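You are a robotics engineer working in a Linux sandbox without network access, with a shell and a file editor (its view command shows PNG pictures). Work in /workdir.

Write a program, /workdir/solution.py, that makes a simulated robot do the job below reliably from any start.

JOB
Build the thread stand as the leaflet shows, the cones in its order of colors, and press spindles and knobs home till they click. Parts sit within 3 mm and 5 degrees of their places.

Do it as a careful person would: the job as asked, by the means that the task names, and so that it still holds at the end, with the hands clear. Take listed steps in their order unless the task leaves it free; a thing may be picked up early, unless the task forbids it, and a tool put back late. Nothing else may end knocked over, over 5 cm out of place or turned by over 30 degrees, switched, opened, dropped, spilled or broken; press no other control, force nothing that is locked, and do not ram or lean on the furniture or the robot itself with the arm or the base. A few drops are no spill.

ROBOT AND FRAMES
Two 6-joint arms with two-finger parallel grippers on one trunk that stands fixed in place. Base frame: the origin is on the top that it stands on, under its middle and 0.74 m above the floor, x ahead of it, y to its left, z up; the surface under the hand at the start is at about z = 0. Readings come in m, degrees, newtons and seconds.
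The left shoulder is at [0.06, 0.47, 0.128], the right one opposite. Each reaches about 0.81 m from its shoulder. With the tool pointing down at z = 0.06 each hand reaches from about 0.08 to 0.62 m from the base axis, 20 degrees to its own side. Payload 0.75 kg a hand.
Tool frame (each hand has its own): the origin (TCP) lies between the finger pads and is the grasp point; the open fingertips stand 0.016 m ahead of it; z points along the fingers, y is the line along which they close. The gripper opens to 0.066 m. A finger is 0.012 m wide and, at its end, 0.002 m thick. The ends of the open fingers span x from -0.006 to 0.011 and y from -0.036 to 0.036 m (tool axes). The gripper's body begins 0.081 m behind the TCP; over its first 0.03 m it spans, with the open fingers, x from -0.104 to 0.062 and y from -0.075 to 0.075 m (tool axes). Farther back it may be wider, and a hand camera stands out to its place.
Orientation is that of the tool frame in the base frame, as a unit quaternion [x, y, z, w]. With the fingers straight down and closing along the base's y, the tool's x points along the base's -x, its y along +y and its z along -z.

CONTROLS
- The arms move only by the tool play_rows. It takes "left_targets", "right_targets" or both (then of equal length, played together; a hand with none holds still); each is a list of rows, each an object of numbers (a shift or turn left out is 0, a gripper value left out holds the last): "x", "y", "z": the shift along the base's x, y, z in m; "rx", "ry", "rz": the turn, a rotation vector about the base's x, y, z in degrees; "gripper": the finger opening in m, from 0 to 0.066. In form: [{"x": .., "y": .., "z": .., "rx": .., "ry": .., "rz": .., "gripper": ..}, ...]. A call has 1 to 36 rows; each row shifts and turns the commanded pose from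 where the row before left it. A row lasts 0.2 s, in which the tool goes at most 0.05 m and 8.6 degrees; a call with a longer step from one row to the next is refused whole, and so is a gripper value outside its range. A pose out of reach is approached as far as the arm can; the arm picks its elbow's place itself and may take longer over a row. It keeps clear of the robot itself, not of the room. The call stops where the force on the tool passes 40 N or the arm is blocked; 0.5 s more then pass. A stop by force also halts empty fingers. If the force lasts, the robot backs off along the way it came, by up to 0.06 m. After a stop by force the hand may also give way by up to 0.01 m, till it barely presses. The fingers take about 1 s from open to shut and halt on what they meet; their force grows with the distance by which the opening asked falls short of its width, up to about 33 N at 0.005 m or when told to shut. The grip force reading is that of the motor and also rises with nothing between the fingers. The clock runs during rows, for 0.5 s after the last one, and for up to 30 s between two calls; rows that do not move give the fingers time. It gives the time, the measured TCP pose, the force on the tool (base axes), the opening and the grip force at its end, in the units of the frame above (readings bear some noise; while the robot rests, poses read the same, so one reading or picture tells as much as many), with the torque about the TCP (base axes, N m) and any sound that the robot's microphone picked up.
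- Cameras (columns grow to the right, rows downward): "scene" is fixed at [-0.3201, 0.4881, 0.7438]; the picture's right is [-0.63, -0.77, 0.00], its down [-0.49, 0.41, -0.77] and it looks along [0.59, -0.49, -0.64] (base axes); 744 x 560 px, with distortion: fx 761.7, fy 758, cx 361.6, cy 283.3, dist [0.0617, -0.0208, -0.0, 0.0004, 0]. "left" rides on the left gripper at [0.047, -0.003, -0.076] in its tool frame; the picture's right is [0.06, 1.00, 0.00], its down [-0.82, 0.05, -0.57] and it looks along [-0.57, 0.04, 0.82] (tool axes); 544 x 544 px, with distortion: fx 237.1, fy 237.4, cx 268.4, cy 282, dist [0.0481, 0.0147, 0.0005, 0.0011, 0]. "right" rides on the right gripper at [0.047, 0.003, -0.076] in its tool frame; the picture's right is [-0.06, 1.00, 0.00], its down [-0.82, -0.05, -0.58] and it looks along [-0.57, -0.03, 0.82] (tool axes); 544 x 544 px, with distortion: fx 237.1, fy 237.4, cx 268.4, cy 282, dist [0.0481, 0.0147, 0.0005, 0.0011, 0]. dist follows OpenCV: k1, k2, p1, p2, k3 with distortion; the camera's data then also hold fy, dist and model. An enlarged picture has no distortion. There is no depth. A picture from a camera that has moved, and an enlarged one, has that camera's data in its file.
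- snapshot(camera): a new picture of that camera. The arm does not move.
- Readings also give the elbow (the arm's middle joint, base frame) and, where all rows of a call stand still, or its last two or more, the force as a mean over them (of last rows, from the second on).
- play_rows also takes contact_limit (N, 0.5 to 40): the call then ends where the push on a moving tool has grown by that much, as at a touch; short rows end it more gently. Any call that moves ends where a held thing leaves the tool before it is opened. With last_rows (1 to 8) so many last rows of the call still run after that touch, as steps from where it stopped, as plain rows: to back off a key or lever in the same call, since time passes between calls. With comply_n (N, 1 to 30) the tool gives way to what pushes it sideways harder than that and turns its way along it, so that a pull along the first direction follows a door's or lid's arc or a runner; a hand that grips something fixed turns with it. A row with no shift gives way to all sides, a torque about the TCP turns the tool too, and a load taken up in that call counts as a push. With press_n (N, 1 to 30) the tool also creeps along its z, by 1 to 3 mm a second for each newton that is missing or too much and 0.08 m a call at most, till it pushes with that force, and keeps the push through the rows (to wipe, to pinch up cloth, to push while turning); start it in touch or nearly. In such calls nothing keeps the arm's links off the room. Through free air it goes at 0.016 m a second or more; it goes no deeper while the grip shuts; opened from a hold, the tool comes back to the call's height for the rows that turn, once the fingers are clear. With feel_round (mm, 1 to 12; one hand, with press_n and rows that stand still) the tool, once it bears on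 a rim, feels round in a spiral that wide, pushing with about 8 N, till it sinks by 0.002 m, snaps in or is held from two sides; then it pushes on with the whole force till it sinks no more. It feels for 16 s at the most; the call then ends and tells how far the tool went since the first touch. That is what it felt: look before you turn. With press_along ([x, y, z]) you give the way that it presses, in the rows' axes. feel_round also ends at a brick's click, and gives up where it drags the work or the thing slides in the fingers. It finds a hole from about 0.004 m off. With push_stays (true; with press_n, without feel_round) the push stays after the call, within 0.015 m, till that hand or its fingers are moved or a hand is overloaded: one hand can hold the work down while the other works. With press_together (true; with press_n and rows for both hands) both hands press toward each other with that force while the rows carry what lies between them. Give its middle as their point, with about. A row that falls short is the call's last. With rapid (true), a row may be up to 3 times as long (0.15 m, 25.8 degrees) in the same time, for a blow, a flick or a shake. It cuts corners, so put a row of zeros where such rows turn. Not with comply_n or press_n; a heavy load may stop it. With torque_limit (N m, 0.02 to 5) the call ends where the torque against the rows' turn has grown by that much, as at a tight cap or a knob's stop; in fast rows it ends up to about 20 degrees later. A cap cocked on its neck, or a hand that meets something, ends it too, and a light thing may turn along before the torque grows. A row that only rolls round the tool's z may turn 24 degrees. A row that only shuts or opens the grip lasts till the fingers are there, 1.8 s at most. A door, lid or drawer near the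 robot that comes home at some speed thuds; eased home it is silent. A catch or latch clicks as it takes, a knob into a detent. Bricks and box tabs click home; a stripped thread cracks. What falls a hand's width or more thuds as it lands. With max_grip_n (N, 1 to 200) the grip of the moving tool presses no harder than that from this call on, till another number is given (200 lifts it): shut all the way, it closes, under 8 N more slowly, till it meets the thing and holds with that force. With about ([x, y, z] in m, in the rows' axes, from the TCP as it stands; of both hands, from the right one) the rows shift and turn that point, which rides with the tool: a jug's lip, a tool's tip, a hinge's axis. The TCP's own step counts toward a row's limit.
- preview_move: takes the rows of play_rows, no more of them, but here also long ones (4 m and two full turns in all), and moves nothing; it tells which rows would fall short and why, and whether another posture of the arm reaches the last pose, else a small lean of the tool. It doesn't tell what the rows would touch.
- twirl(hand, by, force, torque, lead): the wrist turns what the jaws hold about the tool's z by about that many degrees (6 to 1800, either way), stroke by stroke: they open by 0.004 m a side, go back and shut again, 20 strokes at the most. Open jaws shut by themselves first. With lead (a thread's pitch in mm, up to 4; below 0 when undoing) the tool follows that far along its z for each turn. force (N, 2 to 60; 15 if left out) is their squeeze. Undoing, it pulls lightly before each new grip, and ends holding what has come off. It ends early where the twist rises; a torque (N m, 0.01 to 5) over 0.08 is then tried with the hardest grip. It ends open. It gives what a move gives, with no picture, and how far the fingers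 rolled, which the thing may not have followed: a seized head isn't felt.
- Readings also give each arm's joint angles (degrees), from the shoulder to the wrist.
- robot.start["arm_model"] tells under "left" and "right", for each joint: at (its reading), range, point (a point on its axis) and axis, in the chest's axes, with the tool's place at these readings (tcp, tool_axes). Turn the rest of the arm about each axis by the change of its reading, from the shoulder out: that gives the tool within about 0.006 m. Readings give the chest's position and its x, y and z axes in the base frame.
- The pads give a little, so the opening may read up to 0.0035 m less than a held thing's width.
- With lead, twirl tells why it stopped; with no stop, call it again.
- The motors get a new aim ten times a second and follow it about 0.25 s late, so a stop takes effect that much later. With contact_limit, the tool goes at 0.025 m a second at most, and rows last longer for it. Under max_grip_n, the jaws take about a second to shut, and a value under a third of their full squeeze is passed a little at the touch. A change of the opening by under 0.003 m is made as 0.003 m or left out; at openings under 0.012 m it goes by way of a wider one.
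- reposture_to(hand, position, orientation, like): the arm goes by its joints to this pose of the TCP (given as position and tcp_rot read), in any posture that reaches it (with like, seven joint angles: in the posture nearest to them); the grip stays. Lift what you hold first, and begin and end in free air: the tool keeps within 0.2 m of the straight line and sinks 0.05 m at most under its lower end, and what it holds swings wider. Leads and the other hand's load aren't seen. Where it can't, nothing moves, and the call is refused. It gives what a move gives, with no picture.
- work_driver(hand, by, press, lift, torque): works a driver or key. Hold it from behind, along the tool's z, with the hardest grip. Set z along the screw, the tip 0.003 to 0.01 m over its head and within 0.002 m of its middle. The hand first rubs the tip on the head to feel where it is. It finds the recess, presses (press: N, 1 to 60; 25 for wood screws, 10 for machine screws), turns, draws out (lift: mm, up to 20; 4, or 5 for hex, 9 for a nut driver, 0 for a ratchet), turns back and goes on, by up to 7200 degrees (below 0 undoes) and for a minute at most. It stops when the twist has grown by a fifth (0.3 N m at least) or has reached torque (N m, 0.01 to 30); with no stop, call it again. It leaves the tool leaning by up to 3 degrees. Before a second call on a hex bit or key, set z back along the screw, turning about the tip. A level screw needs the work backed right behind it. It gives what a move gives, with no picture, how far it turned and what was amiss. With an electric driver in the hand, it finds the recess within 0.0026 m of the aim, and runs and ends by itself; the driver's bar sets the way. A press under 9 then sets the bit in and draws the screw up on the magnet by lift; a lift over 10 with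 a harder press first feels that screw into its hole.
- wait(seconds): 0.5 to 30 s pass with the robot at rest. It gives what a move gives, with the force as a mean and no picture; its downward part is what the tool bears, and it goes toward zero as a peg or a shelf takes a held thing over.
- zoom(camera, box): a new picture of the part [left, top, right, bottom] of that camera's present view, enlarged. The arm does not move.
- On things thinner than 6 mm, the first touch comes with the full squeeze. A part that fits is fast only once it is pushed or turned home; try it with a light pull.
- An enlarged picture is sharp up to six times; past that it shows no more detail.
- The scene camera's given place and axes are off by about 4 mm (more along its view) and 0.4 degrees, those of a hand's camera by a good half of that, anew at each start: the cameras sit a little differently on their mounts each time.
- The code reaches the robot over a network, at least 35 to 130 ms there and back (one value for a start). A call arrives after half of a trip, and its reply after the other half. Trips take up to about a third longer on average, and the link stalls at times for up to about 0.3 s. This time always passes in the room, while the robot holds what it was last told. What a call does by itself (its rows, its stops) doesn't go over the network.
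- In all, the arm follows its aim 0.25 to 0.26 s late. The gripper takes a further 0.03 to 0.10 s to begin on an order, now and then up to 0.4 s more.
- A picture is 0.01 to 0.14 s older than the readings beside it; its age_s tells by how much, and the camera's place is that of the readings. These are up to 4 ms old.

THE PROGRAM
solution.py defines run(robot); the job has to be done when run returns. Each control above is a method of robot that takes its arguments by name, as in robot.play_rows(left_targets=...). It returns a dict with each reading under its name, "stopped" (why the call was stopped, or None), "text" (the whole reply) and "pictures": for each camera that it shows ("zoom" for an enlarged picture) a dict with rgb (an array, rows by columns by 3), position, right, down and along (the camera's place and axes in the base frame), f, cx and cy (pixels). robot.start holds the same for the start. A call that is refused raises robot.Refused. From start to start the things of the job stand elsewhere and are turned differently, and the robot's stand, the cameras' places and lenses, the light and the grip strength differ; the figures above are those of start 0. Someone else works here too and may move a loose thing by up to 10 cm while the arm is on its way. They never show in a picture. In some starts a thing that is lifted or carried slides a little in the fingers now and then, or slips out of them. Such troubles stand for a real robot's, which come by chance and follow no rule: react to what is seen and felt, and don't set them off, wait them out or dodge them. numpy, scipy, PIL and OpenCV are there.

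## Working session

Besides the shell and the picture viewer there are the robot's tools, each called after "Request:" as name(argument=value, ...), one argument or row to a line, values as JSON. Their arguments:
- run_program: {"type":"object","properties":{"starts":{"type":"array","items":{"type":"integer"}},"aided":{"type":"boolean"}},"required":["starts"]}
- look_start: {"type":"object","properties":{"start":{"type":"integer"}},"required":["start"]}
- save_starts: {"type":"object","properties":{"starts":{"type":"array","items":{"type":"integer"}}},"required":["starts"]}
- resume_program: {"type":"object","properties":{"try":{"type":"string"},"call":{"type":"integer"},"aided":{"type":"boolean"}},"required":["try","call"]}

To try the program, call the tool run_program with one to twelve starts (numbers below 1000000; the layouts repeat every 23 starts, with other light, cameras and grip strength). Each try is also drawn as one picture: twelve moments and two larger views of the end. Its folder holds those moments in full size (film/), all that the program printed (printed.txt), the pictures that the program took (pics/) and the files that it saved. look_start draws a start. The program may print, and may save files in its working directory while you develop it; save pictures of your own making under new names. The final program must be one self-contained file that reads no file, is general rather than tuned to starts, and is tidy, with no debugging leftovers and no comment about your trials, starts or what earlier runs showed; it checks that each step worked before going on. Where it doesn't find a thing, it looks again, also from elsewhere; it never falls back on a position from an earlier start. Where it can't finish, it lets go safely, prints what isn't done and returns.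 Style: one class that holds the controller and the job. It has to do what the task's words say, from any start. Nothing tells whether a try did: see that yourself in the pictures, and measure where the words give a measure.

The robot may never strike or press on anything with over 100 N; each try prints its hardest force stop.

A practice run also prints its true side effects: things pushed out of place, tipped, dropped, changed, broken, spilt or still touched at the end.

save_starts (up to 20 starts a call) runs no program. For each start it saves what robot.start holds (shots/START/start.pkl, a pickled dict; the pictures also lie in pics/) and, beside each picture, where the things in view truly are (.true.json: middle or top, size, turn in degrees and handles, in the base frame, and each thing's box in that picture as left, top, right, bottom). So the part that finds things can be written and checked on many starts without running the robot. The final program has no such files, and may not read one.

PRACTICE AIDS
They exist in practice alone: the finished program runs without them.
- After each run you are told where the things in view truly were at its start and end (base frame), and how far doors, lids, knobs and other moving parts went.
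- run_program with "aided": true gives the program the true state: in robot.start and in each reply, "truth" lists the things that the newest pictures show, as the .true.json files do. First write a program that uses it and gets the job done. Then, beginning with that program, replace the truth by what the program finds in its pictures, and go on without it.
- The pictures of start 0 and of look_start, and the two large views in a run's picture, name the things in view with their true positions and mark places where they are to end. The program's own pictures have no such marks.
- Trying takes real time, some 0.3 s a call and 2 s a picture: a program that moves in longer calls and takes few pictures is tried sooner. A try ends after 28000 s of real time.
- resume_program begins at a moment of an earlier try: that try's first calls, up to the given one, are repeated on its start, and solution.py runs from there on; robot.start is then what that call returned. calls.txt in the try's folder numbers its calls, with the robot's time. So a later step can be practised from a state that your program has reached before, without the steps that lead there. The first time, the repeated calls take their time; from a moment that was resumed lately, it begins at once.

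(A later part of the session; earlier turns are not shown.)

```bash
cd /workdir && cat src/00_head.py src/10*.py src/20*.py
```

```text
"""Builds the thread stand: spindles, felt pads, cones, guide posts, guide bar and knobs."""
from itertools import permutations, product
from types import SimpleNamespace as Record

import cv2
import numpy as np
from scipy.optimize import least_squares
from scipy.spatial.transform import Rotation

HANDS = ("left", "right")
SIDE = {"left": 1.0, "right": -1.0}
RODS = ("spindle", "post")
UP = np.array([0.0, 0.0, 1.0])

# The arms: link lengths (m); each joint's limits, half friction band, jitter per move (rad), sag (rad/m) and stiffness (N m/rad).
UPPER_ARM, UPPER_BEND, FOREARM, HAND = 0.30585, 0.19595, 0.3, 0.1997
JOINT_LOW = np.radians([-170, -98, 24, -170, 12, -170])
JOINT_HIGH = np.radians([170, 67, 168, 170, 121, 170])
FRICTION = np.radians([0.32, 0.54, 0.4, 0.17, 0.13, 0.32])
JITTER = np.radians([0.15, 0.15, 0.15, 0.11, 0.11, 0.13])
SAG = np.radians([0, 2.05, 1.63, 2.3, 0.8, 0])
STIFFNESS = np.array([43, 265, 227, 10.4, 37, 10.4])
OPEN = 0.066
TIP = np.array([0.002, 0.0, 0.016])
SIGHT = np.array([-0.6, 0.0, 0.8])
CRUISE, HOVER = 0.09, 0.02

# A finger's cross sections, as z, span in x and span in y outward from its pad (tool frame, m).
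FINGER = ((0.018, (-0.006, 0.010), (-0.001, 0.004)), (-0.03, (-0.02, 0.0175), (0.002, 0.03)),
          (-0.05, (-0.03, 0.022), (0.004, 0.03)), (-0.072, (-0.022, 0.022), (0.004, 0.03)))

# The stand's base, in its own axes: x along the holes from "1" to "4", y away from the number strip.
BASE_TOP = 0.021
HOLE_X = np.array([-0.148, -0.093, -0.031, 0.031, 0.093, 0.148])
HOLE_RADIUS = 0.0062
EYELET_X = HOLE_X[1:5]

# The rack that the rods come in, the rest under the bar and the leaflet (m).
RACK_TOP, RACK_FLOOR, REST_TOP = 0.0245, 0.005, 0.012
RACK_HOLES = [(x, y) for y in (-0.0225, 0.0225) for x in (-0.045, 0.0, 0.045)]
LEAFLET_SLOPE = np.radians(60)
DRAWN_CONES = np.array([(-0.025, 0.046, 0), (-0.0055, 0.043, 0), (0.0135, 0.040, 0), (0.033, 0.037, 0)])

# Colours, as spans of hue, saturation and brightness, with the table taken as white.
GAMMA = 2.1
CONE_COLOURS = ("red", "yellow", "green", "blue")
COLOURS = {
    "red": ((-18, 9), (0.5, 1), (0.15, 9)), "yellow": ((38, 62), (0.55, 1), (0.3, 9)),
    "green": ((100, 165), (0.4, 1), (0.12, 9)), "blue": ((205, 248), (0.45, 1), (0.15, 9)),
    "orange": ((10, 29), (0.6, 1), (0.4, 9)), "wood": ((22, 44), (0.22, 0.58), (0.7, 9)),
    "dark": ((-40, 320), (0, 0.3), (0, 0.66)), "pale": ((-40, 320), (0, 0.24), (1.2, 9)),
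    "table": ((-40, 320), (0, 0.15), (0.72, 1.2)),
}

# The turned parts, in mm from the foot up: outline (z, r), bore radius and rims (z, r, 1 if brighter outside).
TURNED = {
    "spindle": Record(outline=((0, 4.5), (2.5, 6), (93.5, 6), (96, 4.5)), bore=-1,
                      rims=((2.5, 6, 0), (93.5, 6, 0), (96, 4.5, 0))),
    "post": Record(outline=((0, 4.5), (2.5, 6), (151, 6), (151.01, 4), (168, 4), (171, 2.4)), bore=-1,
                   rims=((2.5, 6, 0), (151, 6, -1), (171, 2.4, -1))),
    "pad": Record(outline=((0, 24), (9, 24), (10, 23)), bore=6.8,
                  rims=((0, 24, 1), (9, 24, 0), (10, 7.8, 0), (9, 6.8, 0))),
    "cone": Record(outline=((0, 22), (4, 22), (8, 20.7), (58, 17), (63, 10), (70, 10)), bore=6.75,
                   rims=((0, 22, -1), (8, 20.7, 1), (58, 17, 0), (63, 10, -1), (70, 10, 0), (70, 6.75, 1))),
    "knob": Record(outline=((0, 9), (16.8, 9), (20, 6)), bore=-1,
                   rims=((0.3, 9, 0), (16.8, 9, 0), (20, 6, 0))),
}

# Each part taken roughly as a roller: the height of its middle, half its length and its radius (m).
ROLLER = {"spindle": (0.048, 0.048, 0.006), "post": (0.0855, 0.0855, 0.006), "pad": (0.005, 0.005, 0.024),
          "cone": (0.034, 0.026, 0.019), "knob": (0.01, 0.01, 0.009), "bar": (0.0045, 0.16, 0.011)}

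# Everything on the table, as name, kind and colour.
THINGS = [("base", "base", "pale"), ("leaflet", "leaflet", None), ("rack", "rack", "wood"), ("bar", "bar", "dark"), ("rest", "rest", None),
          *((f"{colour} cone", "cone", colour) for colour in CONE_COLOURS),
          *((f"{kind} {k + 1}", kind, colour) for kind, colour, n in (("pad", "dark", 4), ("knob", "orange", 2), ("spindle", None, 4), ("post", None, 2))
            for k in range(n))]

# How each kind is held: its width, the openings to come with and to close to, how deep in the fingers, at what heights and leans (degrees).
GRIP = {
    "spindle": Record(width=0.012, gape=0.024, pinch=0, depth=0.008, heights=(0.08, 0.092, 0.065, 0.05), leans=(0, -4, 10, -10, 20, 30, 40, 52, 90)),
    "post": Record(width=0.012, gape=0.024, pinch=0, depth=0.008, heights=(0.135, 0.12, 0.105, 0.09, 0.075, 0.06), leans=(0, 10, -10, 20, 30, 38, 46, 54, 90)),
    "pad": Record(width=0.048, gape=0.064, pinch=0.0445, depth=0.003, heights=(0.005,), leans=(0, 10, -10, 20, 40, 90)),
    "cone": Record(width=0.036, gape=0.056, pinch=0, depth=0.008, heights=(0.048, 0.034), leans=(0, 10, -10, 20, 30, 45, 55, 70, 95, 135)),
    "knob": Record(width=0.018, gape=0.034, pinch=0, depth=0.008, heights=(0.011,), leans=(0, 10, -10, 20, 30, 40, 48, 90, 135)),
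    "bar": Record(width=0.022, gape=0.04, pinch=0, depth=0.006, heights=(0.0045,), leans=(0, 10, 20, 28, 35)),
}

# Where each kind goes: its foot's height over the base's top, how far it slides on or in, and how far short of home a catch stops it.
SEAT = {
    "spindle": Record(z=-0.016, slide=0.016, catch=0.0013), "post": Record(z=-0.016, slide=0.016, catch=0.0),
    "pad": Record(z=0.0, slide=0.08, catch=0.0), "cone": Record(z=0.01, slide=0.07, catch=0.0),
    "bar": Record(z=0.135, slide=0.02, catch=0.0), "knob": Record(z=0.144, slide=0.011, catch=0.0013),
}

# Places (x, y, lean) from which the hands look over the table, each on its own side.
OUTLOOKS = ((0.08, 0.21, 0), (0.25, 0.08, 0), (0.28, 0.31, 0), (0.43, 0.31, 8), (0.39, 0.1, 12))

def unit(v):
    return v / np.maximum(np.linalg.norm(v, axis=-1, keepdims=True), 1e-12)


def turn_z(a):
    c, s = np.cos(a), np.sin(a)
    return np.array([[c, -s, 0], [s, c, 0], [0, 0, 1.0]])


def turn_y(a):
    c, s = np.cos(a), np.sin(a)
    return np.array([[c, 0, s], [0, 1.0, 0], [-s, 0, c]])


def turn_x(a):
    c, s = np.cos(a), np.sin(a)
    return np.array([[1.0, 0, 0], [0, c, -s], [0, s, c]])


def turn(vector):
    return cv2.Rodrigues(np.asarray(vector, float))[0]


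def turn_vector(R):
    return Rotation.from_matrix(R).as_rotvec()


def frame(p=(0, 0, 0), R=np.eye(3)):
    T = np.eye(4)
    T[:3, :3], T[:3, 3] = R, p
    return T


def inverse(T):
    return frame(-T[:3, :3].T @ T[:3, 3], T[:3, :3].T)


def carry(T, points):
    return np.asarray(points) @ T[:3, :3].T + T[:3, 3]


def shifted(T, by):
    return frame(T[:3, 3] + by, T[:3, :3])


def level_pose(x, z):
    return frame((x[0], x[1], z), turn_z(x[2]))


def yaw_of(T):
    return np.arctan2(T[1, 0], T[0, 0])


def tool_axes(heading, lean=0.0):
    """Fingers down, leaning toward the heading; they close across it, the camera is behind."""
    return turn_z(heading) @ turn_y(np.pi - lean)


def arm_points(shoulder, q):
    """Elbow, wrist and tool frame of an arm with joint angles q."""
    waist = turn_z(q[0])
    elbow = shoulder + UPPER_ARM * (waist @ turn_y(q[1] + UPPER_BEND))[:, 2]
    fore = waist @ turn_y(q[1] + q[2])
    wrist = elbow + FOREARM * fore[:, 2]
    R = fore @ turn_z(q[3]) @ turn_y(q[4]) @ turn_z(q[5])
    return elbow, wrist, frame(wrist + HAND * R[:, 2], R)


def arm_angles(shoulder, T):
    """Joint angles for a tool frame, elbow up; the arm is stretched toward what is out of reach."""
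    w = T[:3, 3] - HAND * T[:3, 2] - shoulder
    bend = np.arccos(np.clip((w @ w - UPPER_ARM ** 2 - FOREARM ** 2) / (2 * UPPER_ARM * FOREARM), -1, 1))
    lift = np.arctan2(np.hypot(w[0], w[1]), w[2]) - np.arctan2(FOREARM * np.sin(bend), UPPER_ARM + FOREARM * np.cos(bend))
    waist = np.arctan2(w[1], w[0])
    M = (turn_z(waist) @ turn_y(lift + bend)).T @ T[:3, :3]
    return np.array([waist, lift - UPPER_BEND, bend + UPPER_BEND, np.arctan2(M[1, 2], M[0, 2]),
                     np.arccos(np.clip(M[2, 2], -1, 1)), np.arctan2(M[2, 1], -M[2, 0])])


def new_view(rgb):
    colours = np.ascontiguousarray(rgb, np.float32)
    grey = colours.mean(2)
    grain = float(np.abs(np.diff(cv2.blur(grey, (1, 3)), axis=1)).clip(0, 4).mean())
    return Record(colours=colours, grey=grey, grain=grain, free=np.pad(np.ones_like(grey[3:-3, 3:-3], np.uint8), 3), hsv=None)


def project(view, points, pose=None):
    """Pixels of points in a view; pose replaces the camera's own."""
    pose = view.pose if pose is None else pose
    c = (np.asarray(points) - pose[:3, 3]) @ pose[:3, :3]
    return view.f * c[..., :2] / np.maximum(c[..., 2:], 1e-3) + view.centre


def rays(view, pixels):
    n = (np.asarray(pixels, float) - view.centre) / view.f
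    return unit(np.concatenate([n, np.ones(n.shape[:-1] + (1,))], -1) @ view.pose[:3, :3].T)


def on_level(view, pixels, z):
    """Where the lines of sight through the pixels meet the level z."""
    d, eye = rays(view, pixels), view.pose[:3, 3]
    return eye + d * (z - eye[2]) / np.minimum(d[..., 2:], -1e-3)


def pixel_area(view, pixels, z):
    """How much of the level z one pixel covers."""
    d = rays(view, pixels)
    return (z - view.pose[2, 3]) ** 2 * (d @ view.pose[:3, 2] / np.maximum(-d[..., 2], 1e-3)) ** 3 / view.f ** 2


def sample(image, pixels, how=cv2.INTER_LINEAR):
    pixels = np.asarray(pixels, np.float32)
    flat = pixels if pixels.ndim == 3 else pixels.reshape(1, -1, 2)
    out = cv2.remap(image, np.clip(flat, -9, 9999), None, how, borderMode=cv2.BORDER_CONSTANT)
    return out.reshape(pixels.shape[:-1] + image.shape[2:])


def joint_torques(shoulder, q, point, force, moment=(0, 0, 0)):
    """What each joint has to give for the hand to push with a force at a point."""
    elbow, wrist, T = arm_points(shoulder, q)
    across, fore = turn_z(q[0])[:, 1], unit(wrist - elbow)
    axes = np.array([UP, across, across, fore, turn(q[3] * fore) @ across, T[:3, 2]])
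    return (axes * (np.cross(point - np.array([shoulder, shoulder, elbow, elbow, wrist, wrist]), force) + moment)).sum(1)

def balls_between(a, b, r_a, r_b=None):
    """A row of balls (x, y, z, radius) that fills a rod or a cone."""
    a, b, r_b = np.asarray(a, float), np.asarray(b, float), r_a if r_b is None else r_b
    n = int(np.ceil(np.linalg.norm(b - a) / (0.9 * min(r_a, r_b)))) + 1
    return np.linspace(np.r_[a, r_a], np.r_[b, r_b], n)


def balls_in_slab(x, y, z, r):
    xs, ys = (np.linspace(lo + r, hi - r, int(np.ceil((hi - lo) / (1.3 * r)))) for lo, hi in (x, y))
    return np.array([[a, b, z, r] for a in xs for b in ys])


def balls_in_ring(radius, z, r, n):
    a = np.arange(n) * 2 * np.pi / n
    return np.c_[radius * np.cos(a), radius * np.sin(a), np.full(n, z), np.full(n, r)]


def carry_balls(T, balls):
    return np.c_[carry(T, balls[:, :3]), balls[:, 3]]


def bottom(balls):
    return (balls[:, 2] - balls[:, 3]).min()


BALLS = {
    "spindle": balls_between((0, 0, 0.005), (0, 0, 0.091), 0.0063),
    "post": np.r_[balls_between((0, 0, 0.005), (0, 0, 0.146), 0.0063), balls_between((0, 0, 0.154), (0, 0, 0.167), 0.0043)],
    "pad": np.r_[balls_in_ring(0.019, 0.005, 0.0055, 20), balls_in_ring(0.012, 0.005, 0.005, 8)],
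    "cone": np.r_[balls_between((0, 0, 0.019), (0, 0, 0.050), 0.020, 0.016), [[0, 0, 0.061, 0.0105]],
                  balls_in_ring(0.017, 0.005, 0.005, 14)],
    "knob": np.array([[0, 0, 0.009, 0.0095], [0, 0, 0.012, 0.0095]]),
    "bar": balls_in_slab((-0.16, 0.16), (-0.011, 0.011), 0.0045, 0.0055),
    "base": balls_in_slab((-0.168, 0.168), (-0.048, 0.036), -0.010, 0.0105),
    "rack": balls_in_slab((-0.067, 0.067), (-0.045, 0.045), 0.0125, 0.0125),
    "rest": np.concatenate([balls_between((x, -0.017, 0.006), (x, 0.017, 0.006), 0.007) for x in (-0.062, 0.062)]),
    "leaflet": np.r_[balls_in_slab((-0.215, 0.215), (0, 0.06), -0.008, 0.009), balls_in_slab((-0.22, 0.22), (0.04, 0.31), -0.018, 0.02),
                     [(x, y, -1.7 * (0.29 - y), 0.025) for x in (-0.19, 0.19) for y in np.arange(0.16, 0.28, 0.012)]],
}


def hand_boxes(opening):
    """The gripper as boxes (middle, half size) in the tool frame; the last four are its body."""
    w = 500 * opening
    finger = np.array([[-5, 9, w, w + 4, 11, 16], [-7, 10, w, w + 7, 5, 11], [-9, 12, w, w + 11, -1, 5],
                       [-13, 15, w + 1, w + 16, -10, -1], [-19, 20, w + 2, w + 23, -22, -10],
                       [-28, 28, w + 3, w + 29, -50, -22], [-21, 21, w + 5, w + 29, -78, -50]], float)
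    body = np.array([[-28, 28, -77, 77, -102, -78], [20, 63, -12, 12, -90, -70],
                     [-113, -28, -26, 26, -138, -96], [-36, 36, -36, 36, -225, -100]], float)
    spans = np.r_[finger, finger[:, [0, 1, 3, 2, 4, 5]] * [1, 1, -1, -1, 1, 1], body].reshape(-1, 3, 2) / 1000
    return spans.mean(2), (spans[:, :, 1] - spans[:, :, 0]) / 2


def undersides(boxes, T):
    """The height of each box's lowest corner."""
    middle, half = boxes
    return carry(T, middle)[:, 2] - half @ np.abs(T[2, :3])


def gap_to_boxes(boxes, T, balls):
    middle, half = boxes
    local = (balls[:, :3] - T[:3, 3]) @ T[:3, :3]
    near = np.linalg.norm(local - (-0.01, 0, -0.09), axis=1) - balls[:, 3] < 0.19
    if not near.any():
        return 0.05
    out = np.abs(local[near, None] - middle) - half
    gaps = np.linalg.norm(np.maximum(out, 0), axis=2) + np.minimum(out.max(2), 0)
    return float((gaps.min(1) - balls[near, 3]).min())


def gap_to_link(a, b, radius, balls):
    s = np.clip((balls[:, :3] - a) @ (b - a) / ((b - a) @ (b - a)), 0, 1)
    return float((np.linalg.norm(balls[:, :3] - a - s[:, None] * (b - a), axis=1) - balls[:, 3]).min() - radius)


def gap_to_balls(these, balls):
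    middle = these[:, :3].mean(0)
    span = (np.linalg.norm(these[:, :3] - middle, axis=1) + these[:, 3]).max()
    near = balls[np.linalg.norm(balls[:, :3] - middle, axis=1) - balls[:, 3] < span + 0.05]
    if not len(near):
        return 0.05
    return float((np.linalg.norm(these[:, None, :3] - near[:, :3], axis=2) - near[:, 3] - these[:, 3:]).min())



def blocked(eye, points, balls):
    """Which points the balls hide from the eye."""
    sight, to_ball, radius = points - eye, balls[:, :3] - eye, balls[:, 3] - 0.0015
    far = np.linalg.norm(sight, axis=1, keepdims=True)
    along = (sight / far) @ to_ball.T
    inside = radius ** 2 - (to_ball ** 2).sum(1) + along ** 2
    return ((inside > 0) & (along > 0) & (along - np.sqrt(np.abs(inside)) < far)).any(1)
```

```bash
cd /workdir && cat src/30*.py src/40*.py src/45*.py
```

```text
def edge(points, across, along, sign):
    """Rows of an edge model. sign: 1 if brighter toward across, -1 if darker, 0 if not known."""
    points = np.asarray(points, float)
    return np.c_[points, np.broadcast_to(across, points.shape), np.broadcast_to(along, points.shape), np.full(len(points), sign)]


def line_edge(a, b, n, across, sign=1):
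    return edge(np.linspace(a, b, n), across, unit(np.subtract(b, a)), sign)


def ring_edge(middle, radius, n, sign=1):
    a = np.arange(n) * 2 * np.pi / n
    out = np.c_[np.cos(a), np.sin(a), np.zeros(n)]
    return edge(middle + radius * out, out, np.cross(UP, out), sign)


def slab_edge(x, y, z, corner, spacing, sign):
    """The outline of a level rectangle, without its corners; across points outward."""
    nx, ny = (int((hi - lo - 2 * corner) / spacing) + 2 for lo, hi in (x, y))
    return np.concatenate([line_edge((x[0] + corner, y[k], z), (x[1] - corner, y[k], z), nx, (0, 2 * k - 1, 0), sign) for k in (0, 1)]
                          + [line_edge((x[k], y[0] + corner, z), (x[k], y[1] - corner, z), ny, (2 * k - 1, 0, 0), sign) for k in (0, 1)])


FLAT_EDGES = {
    "base": np.concatenate([slab_edge((-0.168, 0.168), (-0.048, 0.036), 0, 0.01, 0.005, -1),
                            slab_edge((-0.12, 0.12), (-0.045, -0.03), 0.0003, 0.002, 0.005, 1)]
                           + [ring_edge((x, 0, 0), HOLE_RADIUS, 24) for x in HOLE_X]),
    "bar": np.concatenate([slab_edge((-0.16, 0.16), (-0.011, 0.011), 0.009, 0.005, 0.005, 0)]
                          + [ring_edge((x, 0, 0.009), 0.0045, 16, 0) for x in HOLE_X[::5]]
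                          + [ring_edge((x, 0, 0.0091), r, 14, sign) for x in EYELET_X for r, sign in ((0.0055, -1), (0.0029, 1))]),
    "rack": slab_edge((-0.067, 0.067), (-0.0443, 0.0443), RACK_TOP, 0.006, 0.004, 0),
    "leaflet": slab_edge((-0.21, 0.21), (0, 0.3), 0, 0.005, 0.008, -1),
}


def model_edges(kind, eye):
    """The edges of a thing that show from the eye, all in the thing's own frame."""
    if kind in FLAT_EDGES:
        return FLAT_EDGES[kind]
    shape = TURNED[kind]
    outline = np.array(shape.outline) / 1000
    edges = [ring_edge((0, 0, z / 1000), r / 1000, 36, sign) for z, r, sign in shape.rims]
    for (z0, r0), (z1, r1) in zip(outline, outline[1:]):
        if z1 - z0 > 0.007:
            cosine = (r0 + (r1 - r0) * (eye[2] - z0) / (z1 - z0)) / max(np.hypot(eye[0], eye[1]), 1e-6)
            for side in (-1, 1) if abs(cosine) < 0.97 else ():
                out = turn_z(np.arctan2(eye[1], eye[0]) + side * np.arccos(cosine))[:, 0]
                edges.append(line_edge(r0 * out + z0 * UP, r1 * out + z1 * UP, int(np.sqrt(z1 - z0) * 100), out, 0))
    edges = np.concatenate(edges)
    ahead = edges[:, None, :3] + unit(eye - edges[:, :3])[:, None] * np.geomspace(0.001, 0.18, 30)[:, None]
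    radius = np.hypot(ahead[..., 0], ahead[..., 1])
    inside = (radius < np.interp(ahead[..., 2], *outline.T, left=0, right=0) - 1e-4) & (radius > shape.bore / 1000 + 1e-4)
    return edges[~inside.any(1)]


def in_sight(view, points, screen=np.zeros((0, 4))):
    """Which points lie in the picture, not hidden by the fingers or by the balls of the screen."""
    eye = view.pose[:3, 3]
    shown = (sample(view.free, project(view, points), cv2.INTER_NEAREST) > 0) & (unit(points - eye) @ view.pose[:3, 2] > 0.2)
    if shown.any():
        shown[shown] = ~blocked(eye, points[shown], screen)
    return shown


def trace_edges(view, T, edges, reach):
    """Seeks each edge of a model placed at T across its projection, up to reach pixels away."""
    points = carry(T, edges[:, :3])
    at = project(view, points)
    across, along = (project(view, points + 1e-4 * edges[:, k:k + 3] @ T[:3, :3].T) - at for k in (3, 6))
    along = unit(along)
    normal = np.c_[-along[:, 1], along[:, 0]]
    normal *= np.sign((across * normal).sum(1) + 1e-12)[:, None]
    steps = np.arange(-reach - 1.0, reach + 1.01, 0.5)
    spots = at[:, None] + normal[:, None] * steps[:, None]
    colours = np.maximum(sum(sample(view.colours, spots + k * along[:, None], cv2.INTER_CUBIC) for k in (-1, 0, 1)) / 3, 0)

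    def slopes(profile):
        rise, sign = profile[:, 2:] - profile[:, :-2], edges[:, 9:]
        return np.where(sign == 0, np.sqrt((rise ** 2).mean(2)), sign * rise.mean(2))

    slope = slopes(colours ** GAMMA)
    row, k = np.arange(len(at)), np.clip(slope.argmax(1), 1, slope.shape[1] - 2)
    a, b, c = slope[row, k - 1], slope[row, k], slope[row, k + 1]
    found = at + normal * (steps[k + 1] + 0.5 * np.clip(0.5 * (a - c) / np.minimum(a - 2 * b + c, -1e-9), -1, 1))[:, None]
    good = (slopes(colours)[row, k] > 3 + 2.5 * view.grain) & (b >= a) & (b >= c) & (sample(view.free, found, cv2.INTER_NEAREST) > 0)
    return Record(view=view, points=edges[good, :3], pixels=found[good], normal=normal[good], shown=len(edges))


def fit_pose(views, kind, T, spread, reaches, pivot=(0, 0, 0), screen=np.zeros((0, 4)), squash=1.0):
    """Fits a thing's pose to the edges in the views, starting from T.

    spread tells how far it may be off: along and about its own axes, turning about the pivot.
    reaches are the search widths (m), screen holds the balls of other things that may hide it,
    and squash is the share of its width along y that is left in a grip."""
    spread, x = np.asarray(spread, float), np.zeros(6)
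    free = np.diag(spread)[spread > 0]

    def pose(x):
        return T @ frame(x[:3] + pivot, turn(x[3:])) @ frame(np.negative(pivot))

    def misses(x):
        P = pose(x)
        return np.concatenate([((project(e.view, carry(P, e.points)) - e.pixels) * e.normal).sum(1) for e in seen])

    for reach in reaches:
        seen, noise, P = [], [], pose(x)
        for view in views:
            eye = view.pose[:3, 3]
            edges = model_edges(kind, carry(inverse(P), eye)) * np.r_[np.tile((1, squash, 1), 3), 1]
            edges = edges[in_sight(view, carry(P, edges[:, :3]), screen)]
            if len(edges):
                scale = view.f / np.median((carry(P, edges[:, :3]) - eye) @ view.pose[:3, 2])
                seen.append(trace_edges(view, P, edges, np.clip(reach * scale, 1.5, 60)))
                noise += [max(0.3, reach * scale / 6)] * len(seen[-1].points)
        if len(noise) < 10:
            return Record(pose=T, share=0.0, count=0, shown=sum(e.shown for e in seen), cover=np.diag(spread ** 2))
        noise = np.array(noise)
        for _ in range(3):
            miss = misses(x)
            J = np.stack([(misses(x + 1e-3 * d) - miss) / 1e-3 for d in free], 1)
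            step = np.zeros(len(free))
            for _ in range(6):
                weight = 0.25 / (noise ** 2 + (miss + J @ step) ** 2)
                H = J.T @ (J * weight[:, None]) + np.eye(len(free))
                step = -np.linalg.solve(H, J.T @ (weight * miss) + x[spread > 0] / spread[spread > 0])
            x = x + step @ free
            if np.abs(J @ step).max() < 0.5:
                break
    count, shown = int((np.abs(misses(x)) < np.maximum(0.7, 2 * noise)).sum()), sum(e.shown for e in seen)
    return Record(pose=pose(x), share=count / shown, count=count, shown=shown, cover=free.T @ np.linalg.inv(H) @ free)


def dark_spots(view):
    """Pixels of small round dark spots on a light ground."""
    size = int(0.03 * view.f / max(view.pose[2, 3], 0.1)) | 1
    ground = cv2.morphologyEx(view.grey, cv2.MORPH_CLOSE, cv2.getStructuringElement(cv2.MORPH_RECT, (size, size)))
    mask = (view.grey < 0.68 * ground) & (ground > 0.65 * np.percentile(view.grey, 97)) & (view.free > 0)
    _, _, stats, middles = cv2.connectedComponentsWithStats(mask.astype(np.uint8))
    area = stats[:, 4] * pixel_area(view, middles, BASE_TOP)
    near = np.linalg.norm(on_level(view, middles, BASE_TOP)[:, :2] - (0.2, 0), axis=1) < 0.36
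    return middles[(stats[:, 4] > 8) & (stats[:, 4] > 0.5 * stats[:, 2] * stats[:, 3]) & (area > 3e-5) & (area < 3.5e-4) & near]


def spot_base(view, near=None):
    """Finds the empty base by its row of holes, in a view whose pose may be some degrees off."""
    pixels = dark_spots(view)
    spots = on_level(view, pixels, BASE_TOP)
    guesses = []
    for i, j in zip(*np.nonzero(np.abs(np.linalg.norm(spots[:, None] - spots, axis=2) / 0.121 - 1) < 0.25)):
        for k in range(4):
            step = (spots[j] - spots[i]) / (HOLE_X[k + 2] - HOLE_X[k])
            holes = spots[i] + (HOLE_X - HOLE_X[k])[:, None] * step
            T = frame(holes.mean(0), turn_z(np.arctan2(step[1], step[0])))
            if near is not None and (T[:3, 0] @ near[:3, 0] < 0.95 or np.linalg.norm(T[:3, 3] - near[:3, 3]) > 0.06):
                continue
            gaps = np.linalg.norm(holes[:, None] - spots, axis=2)
            hit = gaps.min(1) < 0.016
            strip, beside = (sample(view.grey, project(view, carry(T, [(x, y, 0) for x in np.linspace(-0.1, 0.1, 15)]))) for y in (-0.0375, 0.018))
            dark = ((strip < 0.6 * beside) & (strip > 0)).mean()
            if hit.sum() >= 4 and dark > 0.3:
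                guesses.append((hit.sum() + 2 * dark, T, hit, pixels[gaps.argmin(1)[hit]]))
    best, tried = None, set()
    for _, T, hit, matched in sorted(guesses, key=lambda g: -g[0]):
        key = hit.tobytes() + matched.tobytes()
        if key in tried or len(tried) == 5:
            continue
        tried.add(key)
        holes, eye = np.c_[HOLE_X, np.zeros((6, 2))][hit], view.pose[:3, 3]

        def moved(x):
            swing = frame(eye, turn(x[:3])) @ frame(-eye)
            return swing @ shifted(T, x[3:6]) @ frame(R=turn_z(x[6]))

        x = least_squares(lambda x: np.r_[(project(view, carry(moved(x), holes)) - matched).ravel() / 0.5,
                                         x / (0.04, 0.04, 0.04, 0.1, 0.1, 0.004, 0.1)], np.zeros(7), x_scale=0.01).x
        fit = fit_pose([view], "base", moved(x), (0.02, 0.02, 0.02, 0.1, 0.1, 0.1), (0.006, 0.004, 0.002, 0.001, 0.0005, 0.0005))
        if fit.share > 0.65 and fit.count > 130 and (best is None or fit.count > best.count):
            best = fit
            if fit.share > 0.8:
                break
    return best



def coloured(view, colour):
    """The mask of a colour in a wide view, with the table taken as white."""
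    if view.hsv is None:
        table = np.array([(x, y, 0) for x in np.arange(0.03, 0.48, 0.01) for y in np.arange(-0.42, 0.42, 0.01)])
        table = table[in_sight(view, table)]
        white = np.median(sample(view.colours, project(view, table)) if len(table) > 50 else view.colours[view.free > 0], 0)
        view.hsv = cv2.cvtColor(view.colours / np.maximum(white, 1), cv2.COLOR_RGB2HSV)
        view.hsv[..., 0] = (view.hsv[..., 0] + 40) % 360 - 40
    return cv2.inRange(view.hsv, *np.transpose(COLOURS[colour]).astype(float)) & view.free


def masked(view, balls):
    """The view without the parts of it that the balls cover."""
    free, c = view.free.copy(), carry(inverse(view.pose), balls[:, :3])
    ahead = unit(c)[:, 2] > 0.4
    radii = view.f * (balls[:, 3] + 0.003) * np.linalg.norm(c, axis=1) / np.maximum(c[:, 2], 1e-3) ** 2
    for pixel, radius in zip(project(view, balls[ahead, :3]), radii[ahead]):
        cv2.circle(free, pixel.astype(int), int(min(radius, 999)) + 1, 0, -1)
    return Record(**{**vars(view), "free": free})


def in_workspace(points):
    return (np.abs(np.asarray(points)[..., :2] - (0.3, 0)) < (0.4, 0.6)).all(-1)


def blobs(view, colour, z, least, most):
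    """The middle pixels of the patches of a colour whose area, if they lie at the level z, is within bounds."""
    mask = cv2.morphologyEx(coloured(view, colour), cv2.MORPH_OPEN, np.ones((2, 2)))
    _, _, stats, middles = cv2.connectedComponentsWithStats(mask)
    points, area = on_level(view, middles, z), stats[:, 4] * pixel_area(view, middles, z)
    return middles[1:][((area > least) & (area < most) & (stats[:, 4] > 12) & in_workspace(points))[1:]]


def flat_shapes(views, colour, z, half, angles, least, step=0.003):
    """Level poses at which a rectangle of that half size (a disc, for a single number) has the colour and its surround has not."""
    grid = np.stack(np.broadcast_arrays(np.arange(-0.1, 0.7, step)[:, None], np.arange(-0.6, 0.6, step), z), -1)
    hits, looks = np.zeros((2, *grid.shape[:2]), np.float32)
    for view in views:
        pixels, sight = project(view, grid), unit(grid - view.pose[:3, 3])
        weight = (sample(view.free, pixels, cv2.INTER_NEAREST) > 0) * (sight @ view.pose[:3, 2] > 0.3) * np.maximum(-sight[..., 2] - 0.4, 0) ** 2
        hits, looks = hits + weight * sample(coloured(view, colour), pixels, cv2.INTER_NEAREST), looks + weight
    seen, hits = np.float32(looks > 0), np.float32(hits / np.maximum(looks, 1e-9))
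    reach = int(np.linalg.norm(half) / step) + 6
    x, y = np.mgrid[-reach:reach + 1, -reach:reach + 1] * step
    best, best_angle = np.zeros((2, *seen.shape))
    for a in angles:
        if np.isscalar(half):
            out = np.hypot(x, y) - half
        else:
            out = np.maximum(np.abs(x * np.cos(a) + y * np.sin(a)) - half[0], np.abs(y * np.cos(a) - x * np.sin(a)) - half[1])
        shares = []
        for zone in (out < -0.002, (out > 0.005) & (out < 0.014)):
            hit, looked = (cv2.filter2D(image, -1, np.float32(zone / zone.sum()), borderType=cv2.BORDER_CONSTANT) for image in (hits, seen))
            shares.append(hit / np.maximum(looked, 0.8 if not shares else 0.3))
        score = shares[0] - shares[1]
        best_angle, best = np.where(score > best, a, best_angle), np.maximum(best, score)
    peaks = np.argwhere((best > least) & (best == cv2.dilate(best, np.ones((15, 15)))))
    return [level_pose((*grid[i, j, :2], best_angle[i, j]), z) for i, j in sorted(peaks, key=lambda p: -best[tuple(p)])[:8]]


def spot_leaflet(view):
    """Finds the leaflet by the row of four cones in its picture of the finished stand."""
    drawn = DRAWN_CONES @ turn_x(LEAFLET_SLOPE).T
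    z = drawn[:, 2].mean() + 0.005
    spots = [(colour, on_level(view, pixel, z)) for colour in CONE_COLOURS for pixel in blobs(view, colour, z, 6e-5, 8e-4)]
    rows = []
    for (first, a), (last, b) in permutations(spots, 2):
        if first != last and b[1] < a[1] - 0.04 and np.linalg.norm(b - a) < 0.07:
            row = [min(spots, key=lambda s: np.linalg.norm(s[1] - p)) for p in np.linspace(a, b, 4)]
            if {colour for colour, _ in row} == set(CONE_COLOURS):
                rows.append(row)
    for row in rows:
        points = np.array([on_level(view, project(view, p), height + 0.005) for (_, p), height in zip(row, drawn[:, 2])])
        along, drawn_along = points[3] - points[0], drawn[3] - drawn[0]
        yaw = np.arctan2(along[1], along[0]) - np.arctan2(drawn_along[1], drawn_along[0])
        foot = points.mean(0) - turn_z(yaw) @ drawn.mean(0)
        T = frame(foot, turn_z(yaw) @ turn_x(LEAFLET_SLOPE))
        fit = fit_pose([view], "leaflet", T, (0.01, 0.005, 0.01, 0.02, 0.08, 0.05), (0.02, 0.012, 0.006, 0.003, 0.002))
        level = abs(fit.pose[2, 3]) < 0.012 and abs(fit.pose[2, 0]) < 0.03
        if level and fit.share > 0.45 and fit.count > 30 and np.linalg.norm(carry(fit.pose, DRAWN_CONES) - points, axis=1).max() < 0.012:
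            return Record(pose=fit.pose, order=[colour for colour, _ in row], share=fit.share)
    return None


def evidence(view, colour, screen):
    """The view, with pictures that are high on a thing of that colour; a rod is known as a light streak."""
    light = np.float32(coloured(view, colour)) if colour else np.log(view.colours[..., 2] + 20) / 0.15
    view, mm = masked(view, screen), 0.001 * view.f / view.pose[2, 3]
    light, kernel = cv2.GaussianBlur(light, (0, 0), 0.8 * mm), np.ones((int(3 * mm) | 1,) * 2)
    view.inner, view.outer = cv2.dilate(light, kernel), cv2.erode(light, kernel)
    view.seeds = np.argwhere((light - cv2.blur(light, (int((120 if colour else 30) * mm),) * 2) > 0.4) & (view.free > 0))[:, ::-1]
    return view


def likeness(views, kind, middles, axes):
    """How well rollers with those middles and axes stand out in the views, judged on lines across them."""
    _, half, radius = ROLLER[kind]
    along, weights = np.r_[np.linspace(-0.88, 0.88, 9), -1, 1], np.r_[np.ones(9), -2, -2]
    hits, looks = 0, 4
    for view in views:
        sight = unit(middles - view.pose[:3, 3])
        across, facing = unit(np.cross(axes, sight)), np.abs((axes * sight).sum(1, keepdims=True))
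        straight, cap = half * np.sqrt(1.0001 - facing ** 2), radius * facing + 1e-4
        width = radius * np.sqrt(1 - np.clip((np.abs(along) * (straight + cap) - straight) / cap, 0, 0.88) ** 2)
        lines = (middles[:, None] + (along * half)[:, None] * axes[:, None]
                 + (along * cap + 0.005 * np.trunc(along))[..., None] * np.cross(sight, across)[:, None])
        rises, shown = [], sight @ view.pose[:3, 2:3] > 0.4
        for side in (-across[:, None], across[:, None]):
            inner, outer = (project(view, lines + (width + extra)[..., None] * side) for extra in (-0.004, 0.0015))
            rises.append(sample(view.inner, inner) - sample(view.outer, outer))
            shown = shown & (sample(view.free, inner, cv2.INTER_NEAREST) > 0) & (sample(view.free, outer, cv2.INTER_NEAREST) > 0)
        hits, looks = hits + (np.clip(np.minimum(*rises), 0, 1) * shown) @ weights, looks + shown[:, :9].sum(1)
    return hits / looks


def roller_poses(views, kind, luck):
    """The likeliest poses of a part that may lie any way up, found by drawing many and bettering the best."""
    middle, half, radius = ROLLER[kind]
    points = [on_level(view, view.seeds[luck.integers(len(view.seeds), size=n)], 0.004 + luck.exponential(0.025, (n, 1)).clip(0, 0.12))
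              for view in views for n in [30000 // len(views)] if len(view.seeds)]
    points = np.concatenate(points + [np.zeros((0, 3))])
    points = points[in_workspace(points)]
    if len(points) < 50:
        return []
    axes = unit(luck.normal(size=points.shape) * np.array([(1, 1, 0), (1, 1, 0), (1, 1, 0.3), (1, 1, 1), (0.01, 0.01, 1)])[luck.integers(5, size=len(points))])
    middles, size = points + luck.uniform(-0.5, 0.5, (len(points), 1)) * half * axes, max(half, radius)
    for step in (0.01, 0.008, 0.006, 0.004, 0.003, 0.002, 0.001, 0):
        middles[:, 2] = np.maximum(middles[:, 2], half * np.abs(axes[:, 2]) + (kind != "bar") * radius * np.hypot(*axes.T[:2]) - 0.001)
        scores = likeness(views, kind, middles, axes)
        best = np.argsort(-scores)[:150] if step == 0.01 else scores.reshape(-1, 20).argmax(1) + 20 * np.arange(len(scores) // 20)
        middles, axes, scores = (np.repeat(values[best], 20, 0) for values in (middles, axes, scores))
        shakes = step * luck.random((len(axes), 1)) * (np.arange(len(axes)) % 20 > 0)[:, None]
        middles = middles + shakes * (0.6 * luck.normal(size=axes.shape) + half / 0.03 * axes * luck.normal(size=shakes.shape))
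        axes = unit(axes + 0.6 * shakes / size * luck.normal(size=axes.shape))
    kept = []
    for k in 20 * np.argsort(-scores[::20]):
        if scores[k] > max(0.3, 0.75 * scores.max()) and all(
                np.linalg.norm(middles[k] - middles[j]) + size * np.linalg.norm(np.cross(axes[k], axes[j])) > min(0.006, size / 2) for j in kept):
            kept.append(k)
    LOG("  likely", kind, round(scores.max(), 2), middles[scores.argmax()] * 1e3, axes[scores.argmax()])  # dev
    return [frame(middles[k], axis_frame(kind, way * axes[k])) @ frame(-middle * UP) for k in kept[:16] for way in (1, -1)]


def axis_frame(kind, axis):
    """The axes of a part with that long or turning axis, its y level."""
    R = turn_z(np.arctan2(axis[1], axis[0])) @ turn_y(np.arccos(np.clip(axis[2], -1, 1)))
    return R @ turn_y(-np.pi / 2) if kind == "bar" else R


def resting_pose(kind, spot, R):
    """The pose of a part that is turned so and touches the table, its middle over the spot."""
    T = frame(spot, R) @ frame(-ROLLER[kind][0] * UP)
    if kind not in TURNED:
        return shifted(T, -bottom(carry_balls(T, BALLS[kind])) * UP)
    return shifted(T, (max(r * np.hypot(*R[:2, 2]) - z * R[2, 2] for z, r in TURNED[kind].outline) / 1000 - T[2, 3]) * UP)
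```

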